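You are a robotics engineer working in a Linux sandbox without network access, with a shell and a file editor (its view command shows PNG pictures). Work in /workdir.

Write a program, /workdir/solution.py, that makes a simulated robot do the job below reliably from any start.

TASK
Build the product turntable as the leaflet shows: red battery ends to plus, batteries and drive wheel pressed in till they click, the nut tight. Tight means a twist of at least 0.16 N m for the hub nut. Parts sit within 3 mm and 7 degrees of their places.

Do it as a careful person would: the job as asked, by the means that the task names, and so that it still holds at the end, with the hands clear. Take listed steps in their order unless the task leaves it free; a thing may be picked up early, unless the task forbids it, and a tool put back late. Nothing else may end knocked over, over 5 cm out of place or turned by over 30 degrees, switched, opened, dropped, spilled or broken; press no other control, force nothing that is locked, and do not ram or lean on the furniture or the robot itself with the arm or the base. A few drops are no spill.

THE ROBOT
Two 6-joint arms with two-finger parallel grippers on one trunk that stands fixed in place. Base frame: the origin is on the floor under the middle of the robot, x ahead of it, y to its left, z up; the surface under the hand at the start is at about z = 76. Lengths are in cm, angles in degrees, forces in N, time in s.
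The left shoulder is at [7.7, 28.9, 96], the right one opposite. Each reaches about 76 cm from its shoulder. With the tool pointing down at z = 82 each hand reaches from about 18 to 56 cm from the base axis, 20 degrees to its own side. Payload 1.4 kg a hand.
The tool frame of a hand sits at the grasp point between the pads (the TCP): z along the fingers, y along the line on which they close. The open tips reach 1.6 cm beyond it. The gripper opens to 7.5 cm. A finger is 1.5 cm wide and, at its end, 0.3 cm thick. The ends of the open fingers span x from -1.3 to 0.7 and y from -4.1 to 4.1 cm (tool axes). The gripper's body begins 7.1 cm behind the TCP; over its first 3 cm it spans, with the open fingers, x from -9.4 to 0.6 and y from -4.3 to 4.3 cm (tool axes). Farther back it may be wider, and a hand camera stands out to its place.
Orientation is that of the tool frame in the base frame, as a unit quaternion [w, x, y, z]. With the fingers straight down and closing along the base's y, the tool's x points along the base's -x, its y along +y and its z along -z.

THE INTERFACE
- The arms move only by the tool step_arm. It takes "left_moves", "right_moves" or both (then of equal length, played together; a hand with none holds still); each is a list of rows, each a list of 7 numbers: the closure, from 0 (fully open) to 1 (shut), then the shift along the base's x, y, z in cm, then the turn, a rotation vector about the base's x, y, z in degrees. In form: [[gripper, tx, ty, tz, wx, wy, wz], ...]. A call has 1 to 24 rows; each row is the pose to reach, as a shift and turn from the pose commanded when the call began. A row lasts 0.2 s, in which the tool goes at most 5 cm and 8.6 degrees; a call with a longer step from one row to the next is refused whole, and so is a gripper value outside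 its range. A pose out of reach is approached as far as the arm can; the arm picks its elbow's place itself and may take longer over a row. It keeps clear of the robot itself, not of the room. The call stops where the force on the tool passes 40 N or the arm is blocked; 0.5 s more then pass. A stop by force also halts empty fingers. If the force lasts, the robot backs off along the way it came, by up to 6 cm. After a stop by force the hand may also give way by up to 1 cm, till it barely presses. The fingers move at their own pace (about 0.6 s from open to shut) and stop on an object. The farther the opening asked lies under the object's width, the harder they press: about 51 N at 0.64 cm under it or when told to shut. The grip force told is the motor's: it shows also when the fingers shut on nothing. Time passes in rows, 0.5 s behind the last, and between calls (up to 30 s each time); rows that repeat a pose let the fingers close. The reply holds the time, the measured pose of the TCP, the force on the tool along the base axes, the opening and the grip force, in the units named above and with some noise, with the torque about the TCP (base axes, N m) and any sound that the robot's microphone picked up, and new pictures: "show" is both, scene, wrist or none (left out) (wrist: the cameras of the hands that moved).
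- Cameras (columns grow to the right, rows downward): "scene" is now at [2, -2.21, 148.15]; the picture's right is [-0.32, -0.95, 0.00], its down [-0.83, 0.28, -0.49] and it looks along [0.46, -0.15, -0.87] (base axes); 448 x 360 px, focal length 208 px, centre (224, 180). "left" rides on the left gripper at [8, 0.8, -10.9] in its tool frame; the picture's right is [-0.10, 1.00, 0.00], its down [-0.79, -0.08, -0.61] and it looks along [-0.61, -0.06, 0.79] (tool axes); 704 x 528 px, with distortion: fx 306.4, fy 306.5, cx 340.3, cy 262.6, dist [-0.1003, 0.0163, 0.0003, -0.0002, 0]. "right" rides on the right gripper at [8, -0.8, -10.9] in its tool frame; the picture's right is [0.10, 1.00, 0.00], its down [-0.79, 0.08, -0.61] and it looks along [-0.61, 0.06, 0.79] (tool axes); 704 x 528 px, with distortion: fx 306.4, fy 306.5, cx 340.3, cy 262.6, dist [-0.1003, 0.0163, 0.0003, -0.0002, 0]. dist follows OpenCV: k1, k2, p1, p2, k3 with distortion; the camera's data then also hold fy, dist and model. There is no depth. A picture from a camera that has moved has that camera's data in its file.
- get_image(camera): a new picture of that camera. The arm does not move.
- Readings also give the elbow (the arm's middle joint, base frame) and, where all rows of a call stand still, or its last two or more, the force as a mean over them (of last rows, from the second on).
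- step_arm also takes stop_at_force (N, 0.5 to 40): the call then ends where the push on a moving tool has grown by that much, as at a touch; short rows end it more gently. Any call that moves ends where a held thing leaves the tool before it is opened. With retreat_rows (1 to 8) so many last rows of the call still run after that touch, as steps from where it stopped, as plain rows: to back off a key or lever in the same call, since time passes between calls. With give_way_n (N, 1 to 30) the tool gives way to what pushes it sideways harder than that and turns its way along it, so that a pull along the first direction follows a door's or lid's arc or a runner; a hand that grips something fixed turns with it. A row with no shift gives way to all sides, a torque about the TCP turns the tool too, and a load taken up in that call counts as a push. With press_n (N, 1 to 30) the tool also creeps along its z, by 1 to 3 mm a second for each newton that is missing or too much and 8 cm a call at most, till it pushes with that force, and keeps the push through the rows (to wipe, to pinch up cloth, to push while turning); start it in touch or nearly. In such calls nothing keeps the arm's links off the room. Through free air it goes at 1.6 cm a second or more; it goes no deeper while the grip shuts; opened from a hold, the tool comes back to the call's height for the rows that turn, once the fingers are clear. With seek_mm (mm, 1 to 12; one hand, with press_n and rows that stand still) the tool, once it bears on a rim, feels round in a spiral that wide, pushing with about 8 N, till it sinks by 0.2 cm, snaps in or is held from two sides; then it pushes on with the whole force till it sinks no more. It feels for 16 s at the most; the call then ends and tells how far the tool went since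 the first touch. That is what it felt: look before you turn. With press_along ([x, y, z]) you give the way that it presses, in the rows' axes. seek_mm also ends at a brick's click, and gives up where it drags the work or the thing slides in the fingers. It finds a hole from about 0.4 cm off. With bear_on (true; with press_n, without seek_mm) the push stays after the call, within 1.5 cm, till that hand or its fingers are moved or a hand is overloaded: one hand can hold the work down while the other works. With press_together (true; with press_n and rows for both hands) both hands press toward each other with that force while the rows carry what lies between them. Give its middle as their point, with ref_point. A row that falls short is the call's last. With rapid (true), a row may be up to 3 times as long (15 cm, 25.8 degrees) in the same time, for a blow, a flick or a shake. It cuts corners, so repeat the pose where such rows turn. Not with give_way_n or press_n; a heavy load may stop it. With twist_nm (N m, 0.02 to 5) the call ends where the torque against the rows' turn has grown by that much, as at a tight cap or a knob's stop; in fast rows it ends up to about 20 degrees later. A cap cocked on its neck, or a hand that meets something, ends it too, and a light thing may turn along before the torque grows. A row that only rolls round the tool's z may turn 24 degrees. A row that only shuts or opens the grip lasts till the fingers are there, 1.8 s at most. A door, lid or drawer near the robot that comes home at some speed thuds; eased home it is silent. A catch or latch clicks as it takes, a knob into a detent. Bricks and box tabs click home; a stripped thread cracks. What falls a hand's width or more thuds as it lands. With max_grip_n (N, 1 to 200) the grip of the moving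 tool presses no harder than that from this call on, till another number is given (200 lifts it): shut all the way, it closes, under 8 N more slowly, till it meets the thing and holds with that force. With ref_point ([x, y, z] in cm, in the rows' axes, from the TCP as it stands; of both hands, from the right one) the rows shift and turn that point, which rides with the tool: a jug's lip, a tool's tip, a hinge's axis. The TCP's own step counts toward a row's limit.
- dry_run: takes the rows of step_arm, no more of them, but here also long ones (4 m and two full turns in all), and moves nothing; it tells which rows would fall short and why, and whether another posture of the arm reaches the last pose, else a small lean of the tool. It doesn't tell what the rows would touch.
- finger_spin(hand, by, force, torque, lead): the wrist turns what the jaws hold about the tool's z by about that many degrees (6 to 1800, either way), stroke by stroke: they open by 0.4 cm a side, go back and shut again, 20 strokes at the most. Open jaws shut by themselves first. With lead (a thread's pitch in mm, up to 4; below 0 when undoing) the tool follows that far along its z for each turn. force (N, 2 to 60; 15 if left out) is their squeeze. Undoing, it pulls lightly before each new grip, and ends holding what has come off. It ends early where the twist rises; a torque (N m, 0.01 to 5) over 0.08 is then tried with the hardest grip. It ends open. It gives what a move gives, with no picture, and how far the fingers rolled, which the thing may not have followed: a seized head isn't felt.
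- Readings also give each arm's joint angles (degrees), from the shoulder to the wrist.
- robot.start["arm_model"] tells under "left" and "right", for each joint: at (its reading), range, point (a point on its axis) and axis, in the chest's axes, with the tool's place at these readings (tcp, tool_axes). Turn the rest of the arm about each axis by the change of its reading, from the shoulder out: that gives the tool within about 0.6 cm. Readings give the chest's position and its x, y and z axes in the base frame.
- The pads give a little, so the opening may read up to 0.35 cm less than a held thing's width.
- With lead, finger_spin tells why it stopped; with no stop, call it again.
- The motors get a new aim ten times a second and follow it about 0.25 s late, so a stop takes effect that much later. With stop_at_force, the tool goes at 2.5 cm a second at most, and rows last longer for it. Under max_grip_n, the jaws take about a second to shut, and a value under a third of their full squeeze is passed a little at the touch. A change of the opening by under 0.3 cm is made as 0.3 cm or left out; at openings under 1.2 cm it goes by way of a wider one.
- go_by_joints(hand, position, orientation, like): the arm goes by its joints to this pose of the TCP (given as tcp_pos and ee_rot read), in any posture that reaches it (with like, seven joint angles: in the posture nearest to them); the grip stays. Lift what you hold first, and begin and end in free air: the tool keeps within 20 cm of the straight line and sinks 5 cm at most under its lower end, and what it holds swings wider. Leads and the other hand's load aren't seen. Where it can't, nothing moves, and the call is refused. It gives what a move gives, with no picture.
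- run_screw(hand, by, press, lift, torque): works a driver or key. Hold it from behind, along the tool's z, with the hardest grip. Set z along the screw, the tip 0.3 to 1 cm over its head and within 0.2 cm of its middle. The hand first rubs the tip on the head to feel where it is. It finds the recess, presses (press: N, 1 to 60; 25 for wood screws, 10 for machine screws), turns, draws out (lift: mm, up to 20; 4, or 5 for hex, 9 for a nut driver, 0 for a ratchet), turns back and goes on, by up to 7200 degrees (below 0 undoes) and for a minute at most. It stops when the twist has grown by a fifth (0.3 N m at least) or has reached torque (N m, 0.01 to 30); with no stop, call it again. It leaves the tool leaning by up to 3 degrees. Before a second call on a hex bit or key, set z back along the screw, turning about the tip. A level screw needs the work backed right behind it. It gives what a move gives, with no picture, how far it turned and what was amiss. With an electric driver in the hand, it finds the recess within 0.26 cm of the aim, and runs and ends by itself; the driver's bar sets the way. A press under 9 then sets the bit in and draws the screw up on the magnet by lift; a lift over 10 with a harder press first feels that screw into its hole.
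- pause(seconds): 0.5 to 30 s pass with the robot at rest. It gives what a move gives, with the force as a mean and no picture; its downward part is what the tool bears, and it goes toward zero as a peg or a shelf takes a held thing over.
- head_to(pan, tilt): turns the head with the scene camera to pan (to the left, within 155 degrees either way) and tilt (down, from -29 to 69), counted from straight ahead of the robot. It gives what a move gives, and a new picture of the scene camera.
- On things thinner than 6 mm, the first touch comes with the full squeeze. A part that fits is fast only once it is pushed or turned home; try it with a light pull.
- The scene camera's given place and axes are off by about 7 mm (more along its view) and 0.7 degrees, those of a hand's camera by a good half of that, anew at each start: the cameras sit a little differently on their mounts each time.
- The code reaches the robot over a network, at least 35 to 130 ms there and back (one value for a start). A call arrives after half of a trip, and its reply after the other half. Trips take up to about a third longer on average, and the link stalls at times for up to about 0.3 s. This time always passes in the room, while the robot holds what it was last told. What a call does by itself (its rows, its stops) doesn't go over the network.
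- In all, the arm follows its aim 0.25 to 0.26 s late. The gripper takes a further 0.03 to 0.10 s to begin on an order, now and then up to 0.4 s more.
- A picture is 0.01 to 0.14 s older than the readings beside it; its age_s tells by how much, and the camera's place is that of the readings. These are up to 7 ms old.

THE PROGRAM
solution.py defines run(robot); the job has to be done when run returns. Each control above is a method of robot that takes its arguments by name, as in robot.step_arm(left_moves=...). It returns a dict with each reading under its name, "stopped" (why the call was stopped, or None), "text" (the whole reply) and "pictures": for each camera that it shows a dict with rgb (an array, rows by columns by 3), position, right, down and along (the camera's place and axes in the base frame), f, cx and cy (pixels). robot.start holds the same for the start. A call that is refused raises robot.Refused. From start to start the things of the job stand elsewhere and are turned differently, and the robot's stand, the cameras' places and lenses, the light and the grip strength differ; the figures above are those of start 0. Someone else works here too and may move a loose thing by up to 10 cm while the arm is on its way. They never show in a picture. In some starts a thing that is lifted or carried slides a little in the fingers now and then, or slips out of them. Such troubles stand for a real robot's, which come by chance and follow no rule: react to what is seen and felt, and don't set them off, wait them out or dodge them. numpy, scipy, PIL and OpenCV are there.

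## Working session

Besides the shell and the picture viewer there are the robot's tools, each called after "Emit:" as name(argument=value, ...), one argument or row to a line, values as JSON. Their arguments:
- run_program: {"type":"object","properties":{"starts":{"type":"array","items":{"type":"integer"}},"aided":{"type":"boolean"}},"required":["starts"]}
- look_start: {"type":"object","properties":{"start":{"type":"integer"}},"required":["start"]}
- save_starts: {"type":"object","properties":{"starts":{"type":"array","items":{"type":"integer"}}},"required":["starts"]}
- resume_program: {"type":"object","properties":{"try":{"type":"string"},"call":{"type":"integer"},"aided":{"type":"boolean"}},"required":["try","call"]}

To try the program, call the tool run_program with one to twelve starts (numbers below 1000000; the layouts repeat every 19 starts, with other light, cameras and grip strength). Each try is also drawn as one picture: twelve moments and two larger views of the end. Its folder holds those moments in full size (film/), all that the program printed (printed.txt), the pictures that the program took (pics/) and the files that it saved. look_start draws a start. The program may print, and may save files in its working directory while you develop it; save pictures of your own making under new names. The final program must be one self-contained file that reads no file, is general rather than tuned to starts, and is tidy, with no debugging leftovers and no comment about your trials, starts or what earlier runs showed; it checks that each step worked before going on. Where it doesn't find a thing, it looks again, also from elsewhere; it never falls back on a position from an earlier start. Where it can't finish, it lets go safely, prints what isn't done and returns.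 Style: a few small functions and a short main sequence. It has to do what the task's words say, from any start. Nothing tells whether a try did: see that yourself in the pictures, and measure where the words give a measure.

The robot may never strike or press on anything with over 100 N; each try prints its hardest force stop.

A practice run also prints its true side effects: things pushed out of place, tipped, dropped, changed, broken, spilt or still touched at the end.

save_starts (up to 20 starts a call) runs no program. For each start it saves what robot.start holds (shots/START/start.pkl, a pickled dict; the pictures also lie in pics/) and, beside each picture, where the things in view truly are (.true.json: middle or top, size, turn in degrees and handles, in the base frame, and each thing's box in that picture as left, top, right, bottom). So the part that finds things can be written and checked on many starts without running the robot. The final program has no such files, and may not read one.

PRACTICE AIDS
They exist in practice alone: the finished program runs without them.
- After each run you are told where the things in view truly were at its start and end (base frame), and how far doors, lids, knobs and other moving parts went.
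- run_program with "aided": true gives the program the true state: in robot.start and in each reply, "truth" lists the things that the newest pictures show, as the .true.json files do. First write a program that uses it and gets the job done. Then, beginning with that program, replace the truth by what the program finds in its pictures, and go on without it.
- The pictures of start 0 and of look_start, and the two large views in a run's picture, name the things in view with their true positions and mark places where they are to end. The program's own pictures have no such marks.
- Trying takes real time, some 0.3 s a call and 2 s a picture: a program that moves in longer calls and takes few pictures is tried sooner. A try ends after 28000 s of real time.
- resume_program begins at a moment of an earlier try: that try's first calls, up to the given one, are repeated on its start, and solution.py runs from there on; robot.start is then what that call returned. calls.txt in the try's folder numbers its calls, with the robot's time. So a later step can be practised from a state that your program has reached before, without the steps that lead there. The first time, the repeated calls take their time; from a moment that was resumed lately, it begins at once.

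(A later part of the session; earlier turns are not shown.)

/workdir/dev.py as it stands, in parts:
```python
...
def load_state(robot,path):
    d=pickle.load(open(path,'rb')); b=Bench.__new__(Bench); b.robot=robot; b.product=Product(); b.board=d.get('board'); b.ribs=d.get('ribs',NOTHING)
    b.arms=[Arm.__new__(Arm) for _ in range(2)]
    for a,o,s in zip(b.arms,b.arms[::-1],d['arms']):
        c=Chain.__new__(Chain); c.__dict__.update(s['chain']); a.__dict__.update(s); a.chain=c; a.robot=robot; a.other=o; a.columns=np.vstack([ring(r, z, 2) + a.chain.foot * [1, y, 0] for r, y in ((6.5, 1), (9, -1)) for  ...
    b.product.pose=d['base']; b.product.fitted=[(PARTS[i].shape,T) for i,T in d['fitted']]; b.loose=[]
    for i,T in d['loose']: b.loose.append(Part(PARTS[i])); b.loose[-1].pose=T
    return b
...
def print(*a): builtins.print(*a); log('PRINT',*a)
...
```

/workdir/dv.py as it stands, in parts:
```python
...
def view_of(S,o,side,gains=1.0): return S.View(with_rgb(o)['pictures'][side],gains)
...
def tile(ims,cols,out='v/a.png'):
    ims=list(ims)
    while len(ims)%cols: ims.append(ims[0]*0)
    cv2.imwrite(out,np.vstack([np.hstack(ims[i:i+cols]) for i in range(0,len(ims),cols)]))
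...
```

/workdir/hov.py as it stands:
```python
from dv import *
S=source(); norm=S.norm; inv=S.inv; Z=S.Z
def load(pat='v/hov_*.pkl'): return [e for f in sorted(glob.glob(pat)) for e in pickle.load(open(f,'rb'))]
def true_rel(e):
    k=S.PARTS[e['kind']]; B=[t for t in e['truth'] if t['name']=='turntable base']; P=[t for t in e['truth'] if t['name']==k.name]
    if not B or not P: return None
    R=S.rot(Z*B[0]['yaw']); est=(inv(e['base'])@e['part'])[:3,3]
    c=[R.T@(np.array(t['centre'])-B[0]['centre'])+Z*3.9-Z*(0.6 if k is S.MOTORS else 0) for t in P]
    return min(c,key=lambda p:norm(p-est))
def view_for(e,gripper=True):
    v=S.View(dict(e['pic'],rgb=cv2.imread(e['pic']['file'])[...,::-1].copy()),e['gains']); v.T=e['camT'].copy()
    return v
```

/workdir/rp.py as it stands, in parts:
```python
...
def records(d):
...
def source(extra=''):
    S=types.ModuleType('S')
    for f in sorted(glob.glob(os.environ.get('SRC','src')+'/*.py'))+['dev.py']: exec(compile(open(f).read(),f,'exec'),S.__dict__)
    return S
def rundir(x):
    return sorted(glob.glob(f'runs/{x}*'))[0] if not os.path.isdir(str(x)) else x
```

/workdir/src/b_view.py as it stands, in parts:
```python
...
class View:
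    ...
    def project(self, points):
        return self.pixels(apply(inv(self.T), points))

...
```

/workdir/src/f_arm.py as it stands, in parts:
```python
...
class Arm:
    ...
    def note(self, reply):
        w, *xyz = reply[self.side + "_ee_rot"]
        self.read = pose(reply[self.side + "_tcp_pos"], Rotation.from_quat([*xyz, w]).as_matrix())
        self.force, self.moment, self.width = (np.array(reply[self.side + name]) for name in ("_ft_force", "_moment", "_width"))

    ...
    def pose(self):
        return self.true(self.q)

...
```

View /workdir/start0/pics/000_right.png

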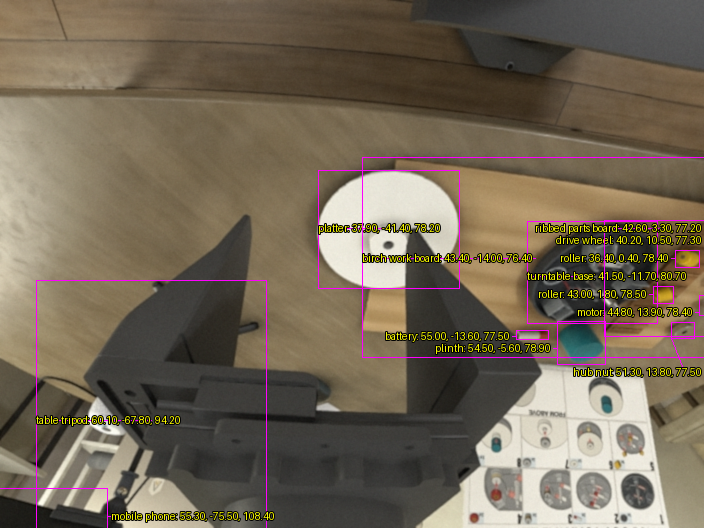

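```bash
cd /workdir && ls runs | tail -40; cat lg.sh; cat h5.py; cat pv.py; grep -n "def feel_in" -A40 runs/029_start*/solution.py | head -70
```

```text
014_start0
015_start0
016_start0
017_start0
018_start0
019_start0
020_start0
021_start0
022_start0
023_start0
024_start0
025_start0
026_start0
027_start0
028_start0
028_start1
029_start0
029_start1
030_start21
030_start22
030_start23
030_start25
030_start27
030_start29
030_start30
030_start31
030_start32
030_start33
030_start36
030_start37
031_start0
032_start40
032_start41
032_start42
032_start44
032_start48
032_start49
032_start50
032_start56
033_start44
#!/bin/sh
# lg.sh run from to [pattern]
awk -v a=$2 -v b=$3 '{n=substr($1,2)+0; if(n>=a&&n<=b) print}' runs/$1/log.txt | grep -E "${4:-.}" | sed -e 's/array(//g; s/np.float64//g; s/  */ /g; s/\[ /[/g; s/ \]/]/g' | cut -c1-${W:-190}
"""track the hold through each recorded episode with the current source"""
from hov import *
import collections,types
G=collections.defaultdict(list); prev=None; ims=[]; count=0
for e in load(sys.argv[1] if len(sys.argv)>1 else 'v/hov_*.pkl'):
    k=S.PARTS[e['kind']]
    if e['what']=='see_part': prev=e; continue
    if e['what']=='take':
        h=S.Hand.__new__(S.Hand); h.shape=k.shape; h.name=k.name; h.part=S.Part(k); h.grip=types.SimpleNamespace(width=e['width'],T=e['grip']); count=0; first=e['i']
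        rec=records(e['run']) if prev.get('rec') is None else None
        # the hold as the hand believed it before it looked
        j=max(i for i in range(e['i']) if rec[i][0]=='step_arm' and 'max_grip_n' in rec[i][1])-1
        ch=S.Chain(rec[0][2],e['side']); rd=lambda o:S.pose(o[e['side']+'_tcp_pos'],S.Rotation.from_quat(np.roll(o[e['side']+'_ee_rot'],-1)).as_matrix())
        at=prev['tool']@inv(rd(rec[prev['i']-1][2]))@rd(rec[j][2])
        h.hold=S.pose((inv(at)@prev['part'])[:3,3]*[1,0,1],e['grip'][:3,:3].T); h0=h.hold
    count+=1
    if count>6 or h is None: continue
    v=view_for(e); h.arm=types.SimpleNamespace(pose=e['tool'],width=e['width']); L=[]; S.log=lambda *a:L.append(a)
    try: h.see_hold(v)
    except S.Trouble as t: print(e['run'][-2:],e['i'],t,L); h=None; continue
    t=true_rel(e); est=(inv(e['base'])@h.part.pose)[:3,3]
    if e['what']!='look_down' or t is None or est[2]>(6.5 if e['kind'] not in(0,1,9) else 12): continue
    eye=(inv(e['base'])@e['camT'])[:3,3]; ray=S.unit(est-eye); side=S.unit(np.cross(Z,ray)); up=np.cross(ray,side); d=est-t
    tilt=S.gap(h0,h.hold)[3:]@h0[1,:3]
    G[(k.name,e['run'][-2:],first,e['side'][0])].append([d@ray,d@side,d@up,tilt,L[0][1],np.degrees(np.arccos(-ray[2])),(inv(e['base'])@e['part']-0)[:3,3]@ray-t@ray])
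A=[]
for k in sorted(G):
    a=np.array(G[k]); A+=list(a)
    if abs(a[:,:3]).max()>float(os.environ.get('M',.2)) or abs(a[:,3]).max()>4 or a[:,4].min()<.5: print(*k,'ray',a[:,0],'up',a[:,2],'tilt',a[:,3].round(),'q %.2f lean %d'%(a[:,4].min(),a[0,5]),'old %.2f'%a[0,6])
A=np.array(A); print(len(A),'rms',np.sqrt((A[:,:4]**2).mean(0)),'median',np.median(abs(A[:,:4]),0),'old rms %.2f'%np.sqrt((A[:,6]**2).mean()))
"""pv.py RUN call call ... : tile of the pictures taken at (or next after) these calls"""
from dv import *
d=rundir(sys.argv[1]); rec=records(d); ims=[]
for c in map(int,sys.argv[2:]):
    i=next(i for i in range(c,len(rec)) if rec[i][2].get('pictures'))
    im=cv2.imread(next(iter(rec[i][2]['pictures'].values()))['file']); im=cv2.resize(im,(704,528)); cv2.putText(im,str(i),(8,24),0,.8,(0,255,255),2); ims.append(im)
tile(ims,min(len(ims),int(os.environ.get('C',2))))
runs/029_start0/solution.py:1299:    def feel_in(self, T, seat, radius):
runs/029_start0/solution.py-1300-        """Lower the part to the pose T in the base; where it is held up, try all round. Returns whether it went in."""
runs/029_start0/solution.py-1301-        arm, base = self.arm, self.bench.product.pose
runs/029_start0/solution.py-1302-        goal, up = base @ T @ inv(self.hold), base[:3, 2]
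runs/029_start0/solution.py-1303-        left = arm.sink(goal, up, seat.hover)
runs/029_start0/solution.py-1304-        log('sunk', round(left, 2), arm.force, (arm.pose - goal)[:3, 3], arm.heard, rel_truth(self.name))
runs/029_start0/solution.py-1305-        for turn in (0, 180, 60, 240, 120, 300):
runs/029_start0/solution.py-1306-            if left > seat.entered:
runs/029_start0/solution.py-1307-                aside = moved(goal, radius * heading(turn))
runs/029_start0/solution.py-1308-                arm.glide([moved(arm.pose, up * 0.5)] + [moved(aside, up * (left + 0.5))] * 2)
runs/029_start0/solution.py-1309-                left = arm.sink(aside, up, left + 0.4)
runs/029_start0/solution.py-1310-                log('peck', round(left, 2), arm.force, (arm.pose - goal)[:3, 3], arm.heard)
runs/029_start0/solution.py-1311-        return -0.6 < left <= seat.entered and (not seat.clicks or arm.press_till_click(up))
runs/029_start0/solution.py-1312-
runs/029_start0/solution.py-1313-    def fit(self, seat):
runs/029_start0/solution.py-1314-        """Take the part to its seat and check it there: by its click, or else by eye."""
runs/029_start0/solution.py-1315-        T = inv(self.bench.product.pose) @ self.carry.end
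runs/029_start0/solution.py-1316-        self.take()
runs/029_start0/solution.py-1317-        for radius in (0.18, 0.28, 0.38):
runs/029_start0/solution.py-1318-            self.bring(T, seat.hover)
runs/029_start0/solution.py-1319-            self.arm.heard = ""
runs/029_start0/solution.py-1320-            if self.feel_in(T, seat, radius):
runs/029_start0/solution.py-1321-                self.let_go()
runs/029_start0/solution.py-1322-                if seat.clicks:
runs/029_start0/solution.py-1323-                    return self.bench.add(self.part, T)
runs/029_start0/solution.py-1324-                if self.bench.confirm(self.arm, self.part, T):
runs/029_start0/solution.py-1325-                    return None
runs/029_start0/solution.py-1326-                raise Trouble(f"the {self.name} doesn't sit right")
runs/029_start0/solution.py-1327-            self.arm.relax()
runs/029_start0/solution.py-1328-        raise Trouble(f"the {self.name} doesn't go into its place")
runs/029_start0/solution.py-1329-
runs/029_start0/solution.py-1330-    def set_down(self, T):
runs/029_start0/solution.py-1331-        """Lower the part onto the board, where it is to have about the pose T."""
runs/029_start0/solution.py-1332-        goal = T @ inv(self.hold)
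runs/029_start0/solution.py-1333-        self.arm.travel(moved(goal, Z * 2))
runs/029_start0/solution.py-1334-        self.check_width()
runs/029_start0/solution.py-1335-        left = self.arm.sink(goal, Z, 2, lowest=-2.2)
runs/029_start0/solution.py-1336-        log('set down', round(left, 2), self.arm.force)
runs/029_start0/solution.py-1337-        self.part.pose = self.arm.pose @ self.hold
runs/029_start0/solution.py-1338-
runs/029_start0/solution.py-1339-    def relay(self):
--
runs/029_start1/solution.py:1299:    def feel_in(self, T, seat, radius):
runs/029_start1/solution.py-1300-        """Lower the part to the pose T in the base; where it is held up, try all round. Returns whether it went in."""
runs/029_start1/solution.py-1301-        arm, base = self.arm, self.bench.product.pose
runs/029_start1/solution.py-1302-        goal, up = base @ T @ inv(self.hold), base[:3, 2]
runs/029_start1/solution.py-1303-        left = arm.sink(goal, up, seat.hover)
runs/029_start1/solution.py-1304-        log('sunk', round(left, 2), arm.force, (arm.pose - goal)[:3, 3], arm.heard, rel_truth(self.name))
runs/029_start1/solution.py-1305-        for turn in (0, 180, 60, 240, 120, 300):
runs/029_start1/solution.py-1306-            if left > seat.entered:
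runs/029_start1/solution.py-1307-                aside = moved(goal, radius * heading(turn))
runs/029_start1/solution.py-1308-                arm.glide([moved(arm.pose, up * 0.5)] + [moved(aside, up * (left + 0.5))] * 2)
runs/029_start1/solution.py-1309-                left = arm.sink(aside, up, left + 0.4)
runs/029_start1/solution.py-1310-                log('peck', round(left, 2), arm.force, (arm.pose - goal)[:3, 3], arm.heard)
runs/029_start1/solution.py-1311-        return -0.6 < left <= seat.entered and (not seat.clicks or arm.press_till_click(up))
runs/029_start1/solution.py-1312-
runs/029_start1/solution.py-1313-    def fit(self, seat):
runs/029_start1/solution.py-1314-        """Take the part to its seat and check it there: by its click, or else by eye."""
runs/029_start1/solution.py-1315-        T = inv(self.bench.product.pose) @ self.carry.end
runs/029_start1/solution.py-1316-        self.take()
runs/029_start1/solution.py-1317-        for radius in (0.18, 0.28, 0.38):
runs/029_start1/solution.py-1318-            self.bring(T, seat.hover)
runs/029_start1/solution.py-1319-            self.arm.heard = ""
runs/029_start1/solution.py-1320-            if self.feel_in(T, seat, radius):
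runs/029_start1/solution.py-1321-                self.let_go()
runs/029_start1/solution.py-1322-                if seat.clicks:
runs/029_start1/solution.py-1323-                    return self.bench.add(self.part, T)
runs/029_start1/solution.py-1324-                if self.bench.confirm(self.arm, self.part, T):
runs/029_start1/solution.py-1325-                    return None
runs/029_start1/solution.py-1326-                raise Trouble(f"the {self.name} doesn't sit right")
```

```bash
cd /workdir && for r in 40 41 42 44 48 49 50 56; do echo "== $r"; W=150 ./lg.sh 032_start$r 0 99999 'STATE|PRINT' | awk '{printf "%s | ", $0} END{print ""}' | sed -e 's/ call [0-9]* cpu [0-9]* wall [0-9]*//g; s/PRINT Trying again: //g; s/the //g' | cut -c1-900; done
```

```text
== 40
[28] STATE 0 | [148] battery doesn't go into its place. | [294] battery doesn't go into its place. | [356] STATE 1 | [399] base isn't where it was. | [480] base isn't where it was. | [509] battery isn't held as it should be. | [579] base isn't where it was. | [619] base isn't where it was. | [659] left arm doesn't get to its aim. | 
== 41
[28] STATE 0 | [72] STATE 1 | [102] left arm doesn't get to its aim. | [152] STATE 2 | [158] right arm was stopped: out of reach. | [169] right arm was stopped: out of reach. | [180] right arm was stopped: out of reach. | [266] STATE 3 | [315] STATE 4 | [326] right arm doesn't get to its aim. | [375] right arm doesn't get to its aim. | 
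== 42
[28] STATE 0 | [110] base isn't where it was. | [233] battery doesn't go into its place. | [286] left arm doesn't get to its aim. | [406] battery doesn't go into its place. | [522] battery doesn't go into its place. | [592] STATE 1 | [609] no arm can take battery to its place. | [615] no arm can take battery to its place. | [621] no arm can take battery to its place. | [627] no arm can take battery to its place. | [633] no arm can take battery to its place. | [639] no arm can take battery to its place. | [645] no arm can take battery to its place. | [651] no arm can take battery to its place. | [657] no arm can take battery to its place. | [663] no arm can take battery to its place. | [665] PRINT Stopped: battery could not be fitted. Not done: battery, motor, drive wheel, roller, roller, roller, platter, hub nut, plinth. | 
== 44
[28] STATE 0 | [77] STATE 1 | [117] STATE 2 | [166] STATE 3 | [216] STATE 4 | [282] STATE 5 | [312] STATE 6 | [333] fingers don't get round roller. | [381] STATE 7 | 
== 48
[28] STATE 0 | [70] STATE 1 | [141] STATE 2 | [260] STATE 3 | [306] left arm was stopped: stopped in row 1 (left hand): held thing left tool; commanded pose is now measured | [421] drive wheel doesn't go into its place. | [539] drive wheel doesn't go into its place. | [656] drive wheel doesn't go into its place. | [781] drive wheel doesn't go into its place. | [883] drive wheel doesn't go into its place. | [999] drive wheel doesn't go into its place. | [1118] drive wheel doesn't go into its place. | [1134] no arm can take drive wheel to its place. | [1144] no arm can take drive wheel to its place. | [1148] PRINT Stopped: drive wheel could not be fitted. Not done: drive wheel, roller, roller, roller, platter, hub nut, plinth. | 
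== 49
[28] STATE 0 | [121] STATE 1 | [162] STATE 2 | [200] motor isn't where it was. | [215] motor isn't where it was. | [230] motor isn't where it was. | [245] motor isn't where it was. | [260] motor isn't where it was. | [275] motor isn't where it was. | [290] motor isn't where it was. | [305] motor isn't where it was. | [320] motor isn't where it was. | [327] PRINT Stopped: motor could not be fitted. Not done: motor, drive wheel, roller, roller, roller, platter, hub nut, plinth. | 
== 50
[28] STATE 0 | [104] left arm was stopped: stopped in row 2 (left hand): force on tool passed its limit at 40 N (readings are fro | [180] STATE 1 | [223] STATE 2 | [266] STATE 3 | [293] fingers don't get round drive wheel. | [328] drive wheel isn't held as it should be. | [376] STATE 4 | [413] STATE 5 | [453] STATE 6 | [517] STATE 7 | [592] STATE 8 | [662] STATE nut | [885] STATE 9 | [929] PRINT The turntable is built. | 
== 56
[27] STATE 0 | [38] right arm doesn't get to its aim. | [84] STATE 1 | [121] STATE 2 | [167] STATE 3 | [246] drive wheel doesn't go into its place. | [338] drive wheel doesn't go into its place. | [427] drive wheel doesn't go into its place. | [459] fingers don't get round drive wheel. | [547] drive wheel doesn't go into its place. | [647] drive wheel doesn't go into its place. | [670] drive wheel isn't where it was. | [718] left arm doesn't get to its aim. | [811] drive wheel doesn't go into its place. | [930] drive wheel doesn't go into its place. | [947] PRINT Stopped: drive wheel could not be fitted. Not done: drive wheel, roller, roller, roller, platter, hub nut, plinth. | 
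```

```bash
cd /workdir && for r in 032_start40 032_start44 032_start50 029_start0 029_start1; do a=$(grep 'STATE 7' runs/$r/log.txt | head -1 | sed 's/\].*//; s/\[//'); echo "== $r $a"; [ -n "$a" ] && W=170 ./lg.sh $r $a 99999 'plan|sunk|rub |peck|confirm|PRINT|miss' | head -34; done
```

```text
== 032_start40 
== 032_start44 381
[381] confirm 0.98 [0.04 -0.03 0.02] [0.09 0.05 -0.] [([2.94, -5.38, 3.4]), 22), ([-5.92, 0.02, 3.4]), 23), ([2.88, 5.37, 3.4]), 67)]
== 032_start50 517
[517] confirm 0.99 [-0.01 0.04 0.04] [0.06 0.2 -0.] [([-5.91, -0.01, 3.4]), 6), ([2.83, 5.26, 3.4]), 0), ([2.88, -5.26, 3.4]), 135)]
[522] plan platter to 0 right grip 4 take 0.0 end 0.0 total 0.0 direct 0.0 [34.74 -8.58 81.65] [0.01 -0.01 1.]
[538] miss [0.05 -0.07 -0.08] [-0.34 0.27 -0.]
[549] sunk 2.2 [0.5 2.1 7.1] [0.05 -0.02 2.2] [([-0.19, -0.11, 7.]), 0)]
[552] rub 2.21 [-1.7 -0.6 6.5] [0.17 -0.05 2.2] [([-0.2 , 0.09, 7.1]), 1)] [([34.8, -8.7, 80.7], -93.0, 0)]
[555] rub 2.18 [0.3 1. 8.5] [0.19 0.02 2.18] [([-0.2 , 0.09, 7.1]), 0)] [([34.8, -8.7, 80.7], -93.0, 0)]
[557] rub 2.19 [-1.5 -2.1 4.9] [0.19 0. 2.19] [([-0.2 , 0.09, 7.1]), 1)] [([34.8, -8.7, 80.7], -93.0, 0)]
[564] miss [-0.01 -0.03 -0.1] [-0.12 0.19 -0.]
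[575] sunk 2.21 [-1.4 -1.1 6.2] [-0.02 -0.01 2.21] [([-0.19, -0.11, 7.1]), 0)]
[577] rub 2.21 [-3.7 -2.5 3.6] [0.13 0.03 2.21] [([-0.2 , 0.09, 7.1]), 1)] [([34.8, -8.7, 80.7], -93.0, 0)]
[580] rub 2.2 [0.2 0.8 8.8] [0.13 0.08 2.2] [([-0.2 , 0.09, 7.1]), 0)] [([34.8, -8.7, 80.7], -93.0, 0)]
[588] rub 0.1 [-0.1 -0.4 6.2] [-0.02 -0.02 0.1] [([0. , 0. , 4.9]), 0)] [([34.8, -8.7, 80.7], -93.0, 0)]
[592] confirm 0.83 [-0. 0.01 -0.01] [0.06 -0.1 0.] [([0. , 0. , 4.9]), 0)]
[597] plan hub nut to 0 left grip 7 take 0.0 end 0.3 total 0.3 direct 0.3 [34.89 -8.58 84.86] [-0. -0.01 1.]
[617] miss [0.06 -0.21 -0.] [0.37 0.3 -0.]
[621] miss [0.08 -0.01 0.01] [0.05 -0.03 -0.]
[625] sunk 0.76 [2.8 -2. 4.8] [0.02 -0.11 0.76] [([0.09, 0.2 , 8.6]), 3)]
[627] rub 0.76 [3.6 -2.5 4.6] [0.08 -0.2 0.77] [([0.08, 0.3 , 8.7]), 3)] [([34.8, -8.7, 80.7], -93.0, 0)]
[629] rub 0.76 [3.8 -2.9 5.4] [0.13 -0.2 0.77] [([0.18, 0.31, 8.7]), 3)] [([34.8, -8.7, 80.7], -93.0, 0)]
[631] rub 0.79 [1.8 -3.2 4.7] [0.17 -0.25 0.79] [([0.18, 0.31, 8.7]), 3)] [([34.8, -8.7, 80.7], -93.0, 0)]
[641] miss [-0.15 0.02 -0.03] [0.28 0.28 -0.]
[647] miss [-0.02 0.18 0.05] [0.09 -0.04 -0.]
[652] miss [0.01 0.05 -0.14] [0.4 -0.03 -0.]
[658] sunk 0.06 [4.1 -2. 6.9] [0.05 -0.01 0.06] [([0., 0., 8.]), 0)]
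[662] confirm 0.74 [-0.03 -0.06 0.01] [-0.8 -0.94 0.] [([0., 0., 8.]), 0)]
[885] confirm 0.82 [0.03 -0.05 0.12] [-0.56 1.78 0.03] [([0. , 0. , 7.3]), 0)]
[891] plan plinth to 0 right grip 6 take 0.1 end 0.4 total 0.5 direct 0.5 [34.94 -8.43 83.88] [0. -0.01 1.]
[909] miss [-0.09 0.02 0.02] [-0.05 -0.25 -0.]
[918] sunk 1.39 [1.3 2.8 7.4] [-0.05 0.07 1.39] [([-0.18, -0.13, 8.5]), 1)]
[925] rub -0.14 [-0.6 0. 7.9] [-0.01 0.06 -0.14] [([-0.1 , -0.01, 7.]), 0)] [([34.8, -8.5, 80.7], -98.0, 0)]
[929] confirm 0.95 [0. 0.03 -0.06] [0.25 -0.1 0.] [([-0.1 , -0.01, 7.]), 0)]
[929] PRINT The turntable is built.
== 029_start0 294
[294] confirm 0.94 [-0.02 -0.04 0.01] [0.01 -0.26 0.] [([2.71, 5.35, 3.4]), 0), ([-6.1 , -0.01, 3.4]), 23), ([2.79, -5.25, 3.4]), 24)]
[298] plan platter to 0 right grip 4 take 0.0 end 0.0 total 0.0 direct 0.0 [41.43 -10.6 81.44] [0.02 -0. 1.]
[316] miss [-0.05 0.02 0.01] [-0.13 -0.06 -0.]
[327] sunk 2.44 [-1.3 -0.2 6.7] [0.12 0.01 2.44] [([-0.2, -0.1, 7.]), 0)]
[332] peck 2.42 [-2.2 0.7 5.4] [0.29 0.04 2.42] 
[337] peck 2.46 [1.2 -0.1 7.1] [-0.07 0.01 2.46] 
[342] peck 2.46 [1.6 0. 6.5] [0.34 0.1 2.45] 
[347] peck 2.45 [1.5 0.7 9.] [-0.01 -0.06 2.45] 
[352] peck 2.43 [1.2 -0.9 6.9] [0.01 0.14 2.43] 
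[363] peck 0.33 [3.2 1.2 5.3] [0.26 -0.08 0.33] 
[367] confirm 0.85 [-0. 0. -0.] [-0.04 -0.06 -0.] [([0. , 0. , 4.9]), 0)]
[372] plan hub nut to 0 left grip 6 take 0.2 end 0.6 total 0.8 direct 0.8 [41.53 -10.57 84.76] [0.02 -0. 1.]
[396] miss [0.03 0.1 0.1] [-1.47 0.67 -0.02]
[403] sunk -0.18 [-2.2 3.4 4.8] [-0.09 0.1 -0.18] [([0., 0., 8.]), 0)]
[407] confirm 0.9 [-0.01 -0.08 -0.04] [0.07 0.36 0.] [([0., 0., 8.]), 0)]
[740] plan plinth to 0 right grip 2 take 0.5 end 0.4 total 0.9 direct 0.9 [41.63 -10.33 83.74] [0.01 -0.02 1.]
[759] miss [-0.11 -0.11 0.09] [-0.07 -0.14 -0.]
[762] miss [-0.03 -0.05 0.09] [-0.21 -0.18 -0.]
[776] sunk -0.11 [0.8 1.4 8.8] [0.15 0.11 -0.11] [([-0.1, 0.1, 7.]), 0)]
[780] confirm 0.85 [0.07 0.15 -0.1] [0.31 0. 0.25] [([-0.1, 0.2, 7.]), 0)]
[780] PRINT The turntable is built.
== 029_start1 406
[406] confirm 0.95 [0.06 -0.04 0.03] [-0.26 0.27 -0.4] [([2.86, -5.29, 3.4]), 65), ([-5.97, 0.06, 3.4]), 0), ([2.86, 5.38, 3.4]), 22)]
[411] plan platter to 0 right grip 4 take 0.0 end 0.0 total 0.0 direct 0.0 [30.25 -10.07 81.94] [0. -0.01 1.]
[429] miss [-0.03 -0.01 -0.04] [0.06 -0.07 -0.]
[440] sunk 2.16 [0.1 1.3 7.5] [0.02 0.01 2.16] [([0.14, -0.17, 7.1]), 1)]
[445] peck 2.15 [0.2 0.9 8.3] [0.12 -0.15 2.15] 
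[450] peck 2.13 [0.7 0.6 8.9] [-0.07 0.01 2.13] 
[455] peck 2.17 [0.8 0.1 8.9] [0.02 0.1 2.17] 
[460] peck 2.13 [-1.1 0.6 7.9] [-0. -0.12 2.13] 
[465] peck 2.14 [0.1 -0.4 7.6] [-0.04 0.13 2.14] 
[470] peck 2.14 [1. 1.7 9.2] [0.07 -0.18 2.14] 
[477] miss [0.02 -0.04 -0.03] [0.25 -0.15 -0.]
[489] sunk 2.07 [-0.3 0.9 9.8] [0.03 0.06 2.07] [([0.22, -0.05, 7.1]), 1)]
[494] peck 2.07 [0. 0.3 8.4] [0.17 -0.11 2.07] 
[499] peck 2.08 [0.7 1.3 8.6] [-0.19 0.06 2.08] 
[504] peck 2.09 [0.1 1.4 8.9] [0.01 0.08 2.09] 
[515] peck -0.07 [-0.4 0.7 8.1] [-0.08 -0.15 -0.07] 
[519] confirm 0.81 [-0. -0. -0.] [0.06 -0.07 -0.] [([0. , 0. , 4.9]), 0)]
[535] plan hub nut to 0 right grip 4 take 0.0 end 0.0 total 0.1 direct 0.1 [30.23 -10.18 85.03] [0. -0.01 1.]
[543] PRINT Trying again: the right arm was stopped: stopped in row 10 (right hand): the held thing left the tool; the commanded pose is now the measured one.
[552] plan hub nut to 0 right grip 4 take 0.2 end -0.2 total -0.0 direct -0.0 [30.35 -10. 84.95] [-0. -0.01 1.]
[562] PRINT Trying again: the right arm was stopped: stopped in row 6 (right hand): the held thing left the tool; the commanded pose is now the measured one.
[583] plan hub nut to 0 right grip 7 take 1.2 end 0.4 total 1.6 direct 1.6 [30.28 -10.03 84.9] [0. -0.01 1.]
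[604] miss [-0.02 -0.29 -0.08] [-0.38 -0.02 -0.]
[607] miss [-0.03 0.05 -0.03] [0.1 0.09 -0.]
[614] sunk -0.12 [3.9 -1. 8.3] [0. 0.2 -0.12] [([-0.02, 0.1 , 8.7]), 174)]
[618] confirm 0.3 [-0.2 0.69 -0.06] [-1.66 1.26 -0.13] [([1.06, 3.43, 5.6]), 0)]
[620] confirm 0.23 [-0.33 0.33 -0.18] [-1.04 0.29 -0.41] [([1.06, 3.43, 5.6]), 0)]
[622] confirm 0.53 [-0.47 0. -0.27] [-1.57 -1.06 0.08] [([1.06, 3.43, 5.6]), 0)]
[628] PRINT Stopped: the hub nut isn't between the fingers. Not done: hub nut, plinth.
```

```bash
cd /workdir && W=210 ./lg.sh 032_start48 236 545 'plan|sunk|rub |press|confirm|PRINT|fused|width|found' | head -50; M=0 python h5.py 'v/hov_*50*.pkl' 2>&1 | tail -16
```

```text
[237] rub 0.72 [-4. -1.9 3.4] [0.14 0.2 0.72] [([6.03, 0.28, 3.4]), 4)] [([51.9, 2.8, 80.7], -86.0, 0)]
[239] rub 0.73 [-1.1 -0.3 4.2] [0.22 0.14 0.73] [([6.14, 0.37, 3.4]), 4)] [([51.9, 2.8, 80.7], -86.0, 0)]
[256] sunk -0.01 [2.4 -1.1 3.9] [0.04 -0.04 -0.02] [([6.01, -0.02, 2.6]), 3)]
[260] confirm 0.96 [-0.04 0.03 -0.11] [-0.06 -0.38 0.] [([5.91, -0.01, 2.4]), 0)]
[265] fused [51.97 25.89 77.56] [0.01 0. 1.] 0.98 [([50.8, 25.9, 77.3], -86.0, 0)]
[265] plan drive wheel to 0 left grip 0 take 1.2 end 1.2 total 2.3 direct 2.3 [53.36 -3.13 80.55] [0. -0. 1.]
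[276] width 2.35 2.7
[288] sunk 1.15 [-1.5 0.5 5.7] [0.19 -0.08 1.15] [([6.63, 0.24, 4.7]), 2)]
[291] rub 1.05 [-3. 2.6 5.7] [0.28 -0.24 1.05] [([6.84, 0.32, 4.6]), 2)] [([51.9, 2.8, 80.7], -86.0, 0)]
[293] rub 1.13 [3.7 -2.1 4.6] [0.25 -0.34 1.13] [([6.93, 0.22, 4.6]), 3)] [([51.9, 2.8, 80.7], -86.0, 0)]
[298] rub 0.31 [-3.6 2.1 1.5] [0.3 -0.52 0.31] [([7.23, 0.2 , 3.8]), 3)] [([51.9, 2.8, 80.7], -86.0, 0)]
[299] press 1.2 [-0.1 0.5 5.5] [0.18 -0.33 -0.3] 
[300] press 1.7 [1.1 -1.4 7.] [0.24 -0.29 -0.31] 
[301] press 2.2 [0.3 0. 7.4] [0.26 -0.32 -0.33] 
[302] press 2.7 [3. -1.4 9.2] [0.35 -0.42 -0.33] 
[303] press 3.2 [0.5 -0.6 7.7] [0.58 -0.61 -0.43] 
[304] press 3.7 [-3.1 1.7 6.7] [0.77 -0.78 -0.5] 
[305] press 4.2 [-2.8 -1.4 9.4] [1.25 -1.28 -0.79] 
[306] PRINT Trying again: the left arm was stopped: stopped in row 1 (left hand): the held thing left the tool; the commanded pose is now the measured one.
[320] fused False False 0 [([55.5, -8.4, 77.3], 179.0, 180)]
[326] found drive wheel 2.57 [56.54 -8.74 77.53] [-0. -0.07 1.]
[330] fused [57.44 -8.3 77.86] [-0.09 -0.06 0.99] 0.94 [([55.5, -8.4, 77.3], 179.0, 180)]
[330] plan drive wheel to 0 right grip 6 take 0.9 end 0.8 total 1.7 direct 1.7 [53.69 -3.19 80.5] [0. -0. 1.]
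[338] width 2.58 2.7
[358] sunk 0.85 [-4.1 -4. 2.4] [0.24 0.02 0.84] [([5.84, 0.39, 4.7]), 176)]
[360] rub 0.86 [-3.3 -2.3 2.] [0.26 0.21 0.86] [([5.64, 0.41, 4.7]), 176)] [([51.9, 2.7, 80.7], -86.0, 0)]
[363] rub 0.85 [-0.3 0.8 4.] [0.28 0.16 0.84] [([5.54, 0.41, 4.7]), 175)] [([51.9, 2.7, 80.7], -86.0, 0)]
[365] rub 0.85 [-2.6 -2.4 2.9] [0.31 0.01 0.84] [([5.74, 0.4 , 4.7]), 176)] [([51.9, 2.7, 80.7], -86.0, 0)]
[383] sunk 0.9 [1. 1.5 3.3] [0.17 0.11 0.9] [([5.84, 0.39, 4.7]), 175)]
[386] rub 0.85 [1.7 3.7 5.3] [0.27 0.09 0.85] [([5.85, 0.49, 4.7]), 174)] [([51.9, 2.7, 80.7], -86.0, 0)]
[388] rub 0.88 [0.1 0.4 4.] [0.23 0.07 0.88] [([5.95, 0.49, 4.7]), 175)] [([51.9, 2.7, 80.7], -86.0, 0)]
[390] rub 0.95 [3.6 4.2 2.7] [0.23 0.02 0.95] [([6.15, 0.47, 4.7]), 175)] [([51.9, 2.7, 80.7], -86.0, 0)]
[409] sunk -0.13 [-5.8 -4.5 4.1] [-0.04 -0.04 -0.13] [([5.92, 0.09, 3.6]), 175)]
[410] press 1.2 [0.1 3.4 5.6] [-0.08 0.04 -0.01] 
[411] press 1.7 [0.1 4.6 8.6] [-0.1 0.04 -0.05] 
[412] press 2.2 [-1.1 4.2 8.9] [-0.1 0.04 -0.06] 
[413] press 2.7 [-0.9 4.4 11.] [-0.15 0.08 -0.11] 
[414] press 3.2 [-3.7 1.6 11.] [-0.15 0.1 -0.13] 
[415] press 3.7 [-5. -0.1 11.1] [-0.15 0.11 -0.14] 
[416] press 4.2 [-6.2 -0.7 13.8] [-0.16 0.12 -0.16] 
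[417] press 4.7 [-6.6 0.8 14.7] [-0.18 0.15 -0.17] 
[418] press 5.2 [-8.5 -1.5 15.1] [-0.18 0.17 -0.18] 
[419] press 5.7 [-8. 0. 16.4] [-0.2 0.17 -0.21] 
[420] press 6.2 [-10.9 -2.6 18.4] [-0.19 0.18 -0.23] 
[421] PRINT Trying again: the drive wheel doesn't go into its place.
[444] fused [58.54 -8.11 77.66] [-0.11 0. 0.99] 0.9 [([56.9, -8.1, 77.3], 179.0, 180)]
[444] plan drive wheel to 0 right grip 1 take 1.2 end -0.0 total 1.2 direct 1.2 [53.46 -3.52 80.4] [0.01 0. 1.]
[456] width 2.54 2.7
[477] sunk 0.8 [-1.3 -0.8 3.6] [0.16 -0.03 0.8] [([5.84, 0.19, 4.5]), 176)]
[479] rub 0.83 [1.2 1.2 4.] [0.16 0.11 0.83] [([5.75, 0.3 , 4.5]), 176)] [([52.0, 2.7, 80.7], -85.0, 0)]
battery 50 44 l ray [-0.21 -0.27 -0.24] up [0.   0.   0.04] tilt [-0. -0.  0.] q 0.78 lean 63 old -0.31
battery 50 142 l ray [-0.23 -0.29] up [-0.   -0.02] tilt [1. 1.] q 0.55 lean 80 old -0.00
battery 50 204 r ray [-0.1] up [0.06] tilt [2.] q 0.90 lean 22 old -0.09
drive wheel 50 355 r ray [-0.1] up [0.08] tilt [-1.] q 0.90 lean 13 old -0.14
hub nut 50 611 l ray [-0.06 -0.11 -0.14 -0.21] up [0.05 0.   0.05 0.08] tilt [-0.  0.  0.  1.] q 0.86 lean 31 old -0.20
motor 50 237 r ray [0.06 0.05] up [-0.03  0.05] tilt [9. 7.] q 0.65 lean 23 old -0.13
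platter 50 531 r ray [-0.24 -0.27] up [-0.17 -0.06] tilt [-0. -0.] q 0.78 lean 30 old -0.24
plinth 50 901 r ray [0.05] up [0.1] tilt [-1.] q 0.90 lean 50 old 0.06
roller 50 395 r ray [0.29] up [0.06] tilt [-0.] q 0.97 lean 41 old 0.15
roller 50 428 l ray [-0.02 -0.02  0.09] up [0.06 0.02 0.05] tilt [0. 0. 0.] q 0.93 lean 43 old 0.12
roller 50 500 r ray [0.21] up [0.05] tilt [0.] q 0.82 lean 41 old 0.14
21 rms [0.18 0.06 0.06 2.46] median [0.14 0.05 0.05 0.07] old rms 0.21
```

```bash
cd /workdir && cat runs/032_start*/log.txt runs/029_start*/log.txt | grep -E '\] confirm' | sed -e 's/array(//g; s/  */ /g; s/\[ /[/g' | cut -c1-150 | sort -k3,3 | head -40; cat hov.py; cat dv.py; cat mk.sh; cat ex.py | head -40
```

```text
[620] confirm 0.23 [-0.33 0.33 -0.18] [-1.04 0.29 -0.41] [([1.06, 3.43, 5.6 ]), 0)]
[618] confirm 0.3 [-0.2 0.69 -0.06] [-1.66 1.26 -0.13] [([1.06, 3.43, 5.6 ]), 0)]
[167] confirm 0.45 [-0.01 -0.06 -0. ] [0.19 0.02 0. ] [([6.3, 0.2, 2.8]), 21)]
[622] confirm 0.53 [-0.47 0. -0.27] [-1.57 -1.06 0.08] [([1.06, 3.43, 5.6 ]), 0)]
[266] confirm 0.55 [-0.01 0. 0.03] [0.5 0.68 -0. ] [([5.91, 0.01, 2.4 ]), 0)]
[166] confirm 0.73 [0.04 0. 0.03] [0.64 -0.24 -0. ] [([6.03, 0.07, 2.4 ]), 0)]
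[266] confirm 0.74 [-0.03 0.09 0.17] [-0.06 -0.67 0.23] [([5.92, 0.07, 2.4 ]), 0)]
[662] confirm 0.74 [-0.03 -0.06 0.01] [-0.8 -0.94 0. ] [([0., 0., 8.]), 0)]
[138] confirm 0.77 [-0. 0.02 0.25] [0.05 -2.33 0.05] [([5.9, 0.1, 2.4]), 0)]
[184] confirm 0.77 [-0.07 0.02 0.2 ] [-0.36 -0.54 -0. ] [([5.94, 0.04, 2.4 ]), 0)]
[519] confirm 0.81 [-0. -0. -0.] [0.06 -0.07 -0. ] [([0. , 0. , 4.9]), 0)]
[885] confirm 0.82 [0.03 -0.05 0.12] [-0.56 1.78 0.03] [([0. , 0. , 7.3]), 0)]
[592] confirm 0.83 [-0. 0.01 -0.01] [0.06 -0.1 0. ] [([0. , 0. , 4.9]), 0)]
[367] confirm 0.85 [-0. 0. -0.] [-0.04 -0.06 -0. ] [([0. , 0. , 4.9]), 0)]
[780] confirm 0.85 [0.07 0.15 -0.1 ] [0.31 0. 0.25] [([-0.1, 0.2, 7. ]), 0)]
[407] confirm 0.9 [-0.01 -0.08 -0.04] [0.07 0.36 0. ] [([0., 0., 8.]), 0)]
[221] confirm 0.93 [0. 0.01 0.06] [0.06 -0.06 -0. ] [([2.71, 5.35, 3.4 ]), 0)]
[261] confirm 0.93 [-0.06 -0.02 0.06] [0.52 0.48 -0.4 ] [([2.71, 5.35, 3.4 ]), 0), ([-6.1 , -0.01, 3.4 ]), 23)]
[294] confirm 0.94 [-0.02 -0.04 0.01] [0.01 -0.26 0. ] [([2.71, 5.35, 3.4 ]), 0), ([-6.1 , -0.01, 3.4 ]), 23), ([2.79, -5.25, 3.4 ]), 24)]
[308] confirm 0.94 [0.04 0.05 -0.01] [-0.14 -0.13 0. ] [([-5.97, 0.06, 3.4 ]), 0), ([2.86, 5.38, 3.4 ]), 22)]
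[413] confirm 0.94 [-0.05 -0.03 0.01] [0.03 0.29 -0.36] [([2.83, 5.26, 3.4 ]), 0)]
[406] confirm 0.95 [0.06 -0.04 0.03] [-0.26 0.27 -0.4 ] [([2.86, -5.29, 3.4 ]), 65), ([-5.97, 0.06, 3.4 ]), 0), ([2.86, 5.38, 3.4 ]), 22)]
[929] confirm 0.95 [0. 0.03 -0.06] [0.25 -0.1 0. ] [([-0.1 , -0.01, 7. ]), 0)]
[260] confirm 0.96 [-0.04 0.03 -0.11] [-0.06 -0.38 0. ] [([5.91, -0.01, 2.4 ]), 0)]
[268] confirm 0.98 [0.05 0.04 0.03] [-0.03 -0.05 -0. ] [([2.86, 5.38, 3.4 ]), 22)]
[282] confirm 0.98 [0.02 0.06 0.03] [-0.02 -0.16 -0. ] [([2.88, 5.37, 3.4 ]), 68)]
[381] confirm 0.98 [0.04 -0.03 0.02] [0.09 0.05 -0. ] [([2.94, -5.38, 3.4 ]), 22), ([-5.92, 0.02, 3.4 ]), 23), ([2.88, 5.37, 3.4 ]), 67)]
[312] confirm 0.99 [0.01 0.03 0.03] [-0.01 -0.14 -0. ] [([-5.92, 0.02, 3.4 ]), 23), ([2.88, 5.37, 3.4 ]), 68)]
[517] confirm 0.99 [-0.01 0.04 0.04] [0.06 0.2 -0. ] [([-5.91, -0.01, 3.4 ]), 6), ([2.83, 5.26, 3.4 ]), 0), ([2.88, -5.26, 3.4 ]), 135)]
[453] confirm 1.0 [0.03 0.02 0.03] [0.28 -0.56 0. ] [([-5.91, -0.01, 3.4 ]), 6), ([2.83, 5.26, 3.4 ]), 0)]
from dv import *
S=source(); norm=S.norm; inv=S.inv; Z=S.Z
def load(pat='v/hov_*.pkl'): return [e for f in sorted(glob.glob(pat)) for e in pickle.load(open(f,'rb'))]
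def true_rel(e):
    k=S.PARTS[e['kind']]; B=[t for t in e['truth'] if t['name']=='turntable base']; P=[t for t in e['truth'] if t['name']==k.name]
    if not B or not P: return None
    R=S.rot(Z*B[0]['yaw']); est=(inv(e['base'])@e['part'])[:3,3]
    c=[R.T@(np.array(t['centre'])-B[0]['centre'])+Z*3.9-Z*(0.6 if k is S.MOTORS else 0) for t in P]
    return min(c,key=lambda p:norm(p-est))
def view_for(e,gripper=True):
    v=S.View(dict(e['pic'],rgb=cv2.imread(e['pic']['file'])[...,::-1].copy()),e['gains']); v.T=e['camT'].copy()
    return v
"""dev vision helpers"""
from rp import *
def view_of(S,o,side,gains=1.0): return S.View(with_rgb(o)['pictures'][side],gains)
def draw(S,view,T,edges,sc=4,half=60,centre=None,col=(255,0,255),im=None):
    uv,n,seen=S.in_picture(view,T,edges); c=np.rint(view.project(T[:3,3]) if centre is None else centre).astype(int)
    if im is None:
        M=np.array([[sc,0,-(c[0]-half)*sc],[0,sc,-(c[1]-half)*sc]],float)
        im=cv2.warpAffine(view.rgb[...,::-1].copy(),M,(int(2*half*sc),)*2,flags=cv2.INTER_CUBIC)
    for p,s in zip(uv,seen):
        if s: cv2.circle(im,tuple(np.rint((p-c+half)*sc).astype(int)),1,col,-1)
    return im
def tile(ims,cols,out='v/a.png'):
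    ims=list(ims)
    while len(ims)%cols: ims.append(ims[0]*0)
    cv2.imwrite(out,np.vstack([np.hstack(ims[i:i+cols]) for i in range(0,len(ims),cols)]))
def run_views(S,d,state):
    """calibrated hand views of a recorded run"""
    rec=records(d); b=S.load_state(None,state); views=[]; truth=None
    for i,(k,a,o) in enumerate(rec):
        if 'left_tcp_pos' in o:
            for arm in b.arms: arm.note(o)
        if k=='get_image' and a['camera']!='scene':
            arm=b.arms[a['camera']=='right']; v=view_of(S,o,arm.side,arm.gains)
            v.q,v.width,v.arm,v.gains=arm.q,arm.width,arm,arm.gains; arm.place_view(v); v.i=i; v.tool=arm.pose; v.truth=o.get('truth',[]); views.append(v)
    return b,views
def truth_of(v,name): return [np.array(t['centre']) for t in v.truth if t['name']==name]
#!/bin/sh
cat src/*.py dev.py ${1:-ex.py} > solution.py && python -c "import ast;ast.parse(open('solution.py').read())"
def seek(arm,up,press,mm=6,rows=2):
    o=arm.robot.step_arm(**{arm.side+'_moves':[[arm.closure,0,0,0,0,0,0]]*rows},press_n=press,seek_mm=mm,press_along=(-up).tolist(),max_grip_n=200 if False else None) if False else \
      arm.robot.step_arm(**{arm.side+'_moves':[[arm.closure,0,0,0,0,0,0]]*rows},press_n=press,seek_mm=mm,press_along=(-up).tolist())
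    arm.note(o); arm.heard+=str(o.get('heard') or ''); return o
def resync(arm,up):
    for k in range(3):
        o=arm.robot.step_arm(**{arm.side+'_moves':[[arm.closure,*(-up*d).tolist(),0,0,0] for d in (.3,.6,.9,1.2)]},stop_at_force=1)
        arm.note(o); log('resync',arm.force,arm.pose[:3,3])
        if o['stopped']: break
    arm.aim=arm.q
TR=[0]
def feel_in(self,T,seat):
    arm,base=self.arm,self.bench.product.pose; up=base[:3,2]
    n=1 if seat.clicks or self.name in('roller',) else 3
    for k in range(n):
        TR[0]+=1
        if k: self.bring(T,seat.hover); base=self.bench.product.pose
        goal=base@T@inv(self.hold); off=heading(TR[0]*100)*0.3
        left=arm.sink(moved(goal,off),up,seat.hover)
        log('sunk',round(left,2),'off',off,arm.force,(arm.pose-goal)[:3,3],rel_truth(self.name),tr('turntable base'))
        for _ in range(3):
            if left<=seat.entered and not seat.clicks or 'snap' in arm.heard: break
            o=seek(arm,up,18 if seat.clicks else 6); left=(arm.pose-goal)[:3,3]@up
            log('seek',round(left,2),o['time_s'],arm.force,(arm.pose-goal)[:3,3],arm.heard,rel_truth(self.name),tr('turntable base'))
            resync(arm,up); left=(arm.pose-goal)[:3,3]@up
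        if k<n-1:
            arm.straight(moved(arm.pose,up*(seat.hover+.5-left))); log('up',(arm.pose-goal)[:3,3],arm.aim-arm.q,tr('turntable base'))
    return left<=seat.entered and (not seat.clicks or 'snap' in arm.heard)
Hand.feel_in=feel_in
def _run(robot):
    b=load_state(robot,'/workdir/runs/032_start44/state_0.pkl')
    for seat in SEATS[:5]+SEATS[7:9]: fit_next(b,seat)
```

```bash
cd /workdir && W=130 ./lg.sh 032_start48 480 1150 'press (1.2|6.2)|sunk (-|0\.[0-3])|rub (-|0\.[0-3])|plan' | head -40; for r in 032_start41 032_start44 032_start50 029_start0 029_start1; do echo $r; W=120 ./lg.sh $r 0 9999 'snap' | grep press; done
cat > c1.py <<'E'
from dv import *
S=source(); d=rundir(sys.argv[1]); rec=records(d); ims=[]
name=sys.argv[2]
for c in map(int,sys.argv[3:]):
    i=next(i for i in range(c,len(rec)) if rec[i][2].get('pictures')); o=rec[i][2]
    side=next(iter(o['pictures'])); im=cv2.imread(o['pictures'][side]['file'])
    for t in o['truth']:
        if t['name']==name:
            b=t.get('box') or t.get('boxes'); b=b[side] if isinstance(b,dict) else b
            cx,cy=(b[0]+b[2])/2,(b[1]+b[3])/2; sc=3; h=55
            M=np.array([[sc,0,-(cx-h)*sc],[0,sc,-(cy-h)*sc]],float)
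            ims.append(cv2.warpAffine(im,M,(2*h*sc,)*2,flags=cv2.INTER_CUBIC)); cv2.putText(ims[-1],'%d t%s'%(i,t['tilt']),(5,20),0,.6,(0,255,255),2)
tile(ims,min(4,len(ims)))
E
python c1.py 032_start48 'drive wheel' 261 263 268 272 327 329 333 336
```

```text
[553] plan drive wheel to 0 right grip 7 take 3.6 end 1.5 total 5.1 direct 5.1 [53.54 -3.4 80.4] [0.01 -0. 1.]
[645] press 1.2 [1. 2.8 4.5] [0.15 -0.15 0.02] 
[655] press 6.2 [-4.3 -3.4 11.8] [1.62 -0.18 -0.69] 
[682] plan drive wheel to 0 right grip 0 take 1.5 end 2.5 total 3.9 direct 3.9 [53.55 -3.42 80.41] [0.01 -0. 1.]
[797] plan drive wheel to 0 right grip 0 take 6.7 end 1.6 total 8.3 direct 8.3 [53.64 -3.35 80.4] [0. -0. 1.]
[902] plan drive wheel to 0 right grip 0 take 4.8 end 7.4 total 12.2 direct 12.2 [53.63 -3.36 80.4] [0.01 -0. 1.]
[1017] plan drive wheel to 0 right grip 0 take 13.6 end 2.4 total 16.0 direct 16.0 [53.63 -3.4 80.44] [0.01 0. 1.]
032_start41
[69] press 1.2 [-1.6 -0.7 7.4] [-0.01 -0.01 -0.37] snap
[149] press 1.2 [-3.8 -0.9 9.8] [0.04 -0.09 -0.17] snap
[312] press 5.7 [-4.4 -0.4 16.8] [-0.05 -0.04 -0.5] snap
032_start44
[74] press 1.7 [4.3 0.3 6.9] [-0.02 0.05 -0.41] snap
[114] press 1.7 [-2.6 4.2 9.8] [-0.06 0.01 -0.46] snap
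[213] press 4.7 [-4. -0.4 14.7] [-0.1 -0.11 -0.4] snap
032_start50
[177] press 6.2 [-1.7 15.1 22.7] [-0.03 -0.17 -1.09] snap
[220] press 1.7 [-1.6 0.1 7.8] [0. 0. -0.4] snap
[373] press 2.7 [-1. -3.9 14.4] [-0.08 0.16 -0.22] snap
029_start0
[58] press 1.7 [0.4 0.5 6.5] [-0.03 0.01 -0.35] snap
[100] press 2.2 [-0.8 0.3 10.3] [0.05 -0.01 -0.48] snap
[181] press 3.7 [3.3 1.7 17.6] [0. 0. -0.21] snap
029_start1
[109] press 1.7 [1.3 0.4 10.1] [0.01 -0. -0.5] snap
[226] press 3.2 [0.4 0.5 17.5] [-0.08 -0.12 -0.23] snapTraceback (most recent call last):
  File "/workdir/c1.py", line 10, in <module>
    cx,cy=(b[0]+b[2])/2,(b[1]+b[3])/2; sc=3; h=55
           ~^^^
TypeError: 'NoneType' object is not subscriptable
```

```bash
cd /workdir && python - <<'E'
from dv import *
rec=records(rundir('032_start48'))
i=next(i for i in range(261,len(rec)) if rec[i][2].get('pictures')); print(i,[t for t in rec[i][2]['truth'] if 'wheel' in t['name']], rec[i][2]['pictures'].keys())
print([i for i in range(255,345) if rec[i][2].get('pictures')])
E
cat > c1.py <<'E'
"""c1.py RUN colour call...: crops round the strongest blob of red"""
from dv import *
S=source(); d=rundir(sys.argv[1]); rec=records(d); ims=[]
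name=sys.argv[2]; b=S.load_state(None,d+'/state_0.pkl')
for c in map(int,sys.argv[3:]):
    i=next(i for i in range(c,len(rec)) if rec[i][2].get('pictures')); o=rec[i][2]
    side=next(iter(o['pictures'])); im=cv2.imread(o['pictures'][side]['file'])
    j=max(j for j in range(i+1) if 'left_tcp_pos' in rec[j][2]); arm=b.arms[side=='right']; arm.note(rec[j][2])
    v=view_of(S,o,side); v.T=arm.pose@arm.mount
    off=b.product.pose[:3,3]-np.array([t for t in rec[0][2]['truth'] if t['name']=='turntable base'][0]['centre'])+[0,0,3.9]
    for t in o['truth']:
        if t['name']==name:
            cx,cy=v.project(np.array(t['centre'])+off); sc=float(os.environ.get('SC',3)); h=int(165/sc)
            M=np.array([[sc,0,-(cx-h)*sc],[0,sc,-(cy-h)*sc]],float)
            ims.append(cv2.warpAffine(im,M,(330,)*2,flags=cv2.INTER_CUBIC)); cv2.putText(ims[-1],'%d t%s'%(i,t['tilt']),(5,20),0,.6,(0,255,255),2)
tile(ims,min(4,len(ims)))
E
python c1.py 032_start48 'drive wheel' 261 264 267 271 327 330 332 335
```

```text
263 [{'name': 'drive wheel', 'centre': [50.8, 25.9, 77.3], 'size': [2.7, 2.7, 1.1], 'yaw': -86.0, 'tilt': 0, 'foot_top_z': [76.8, 77.9]}] dict_keys(['left'])
[260, 263, 265, 267, 270, 278, 280, 284, 312, 316, 318, 320, 322, 324, 326, 328, 330, 333, 335, 340, 343]
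```

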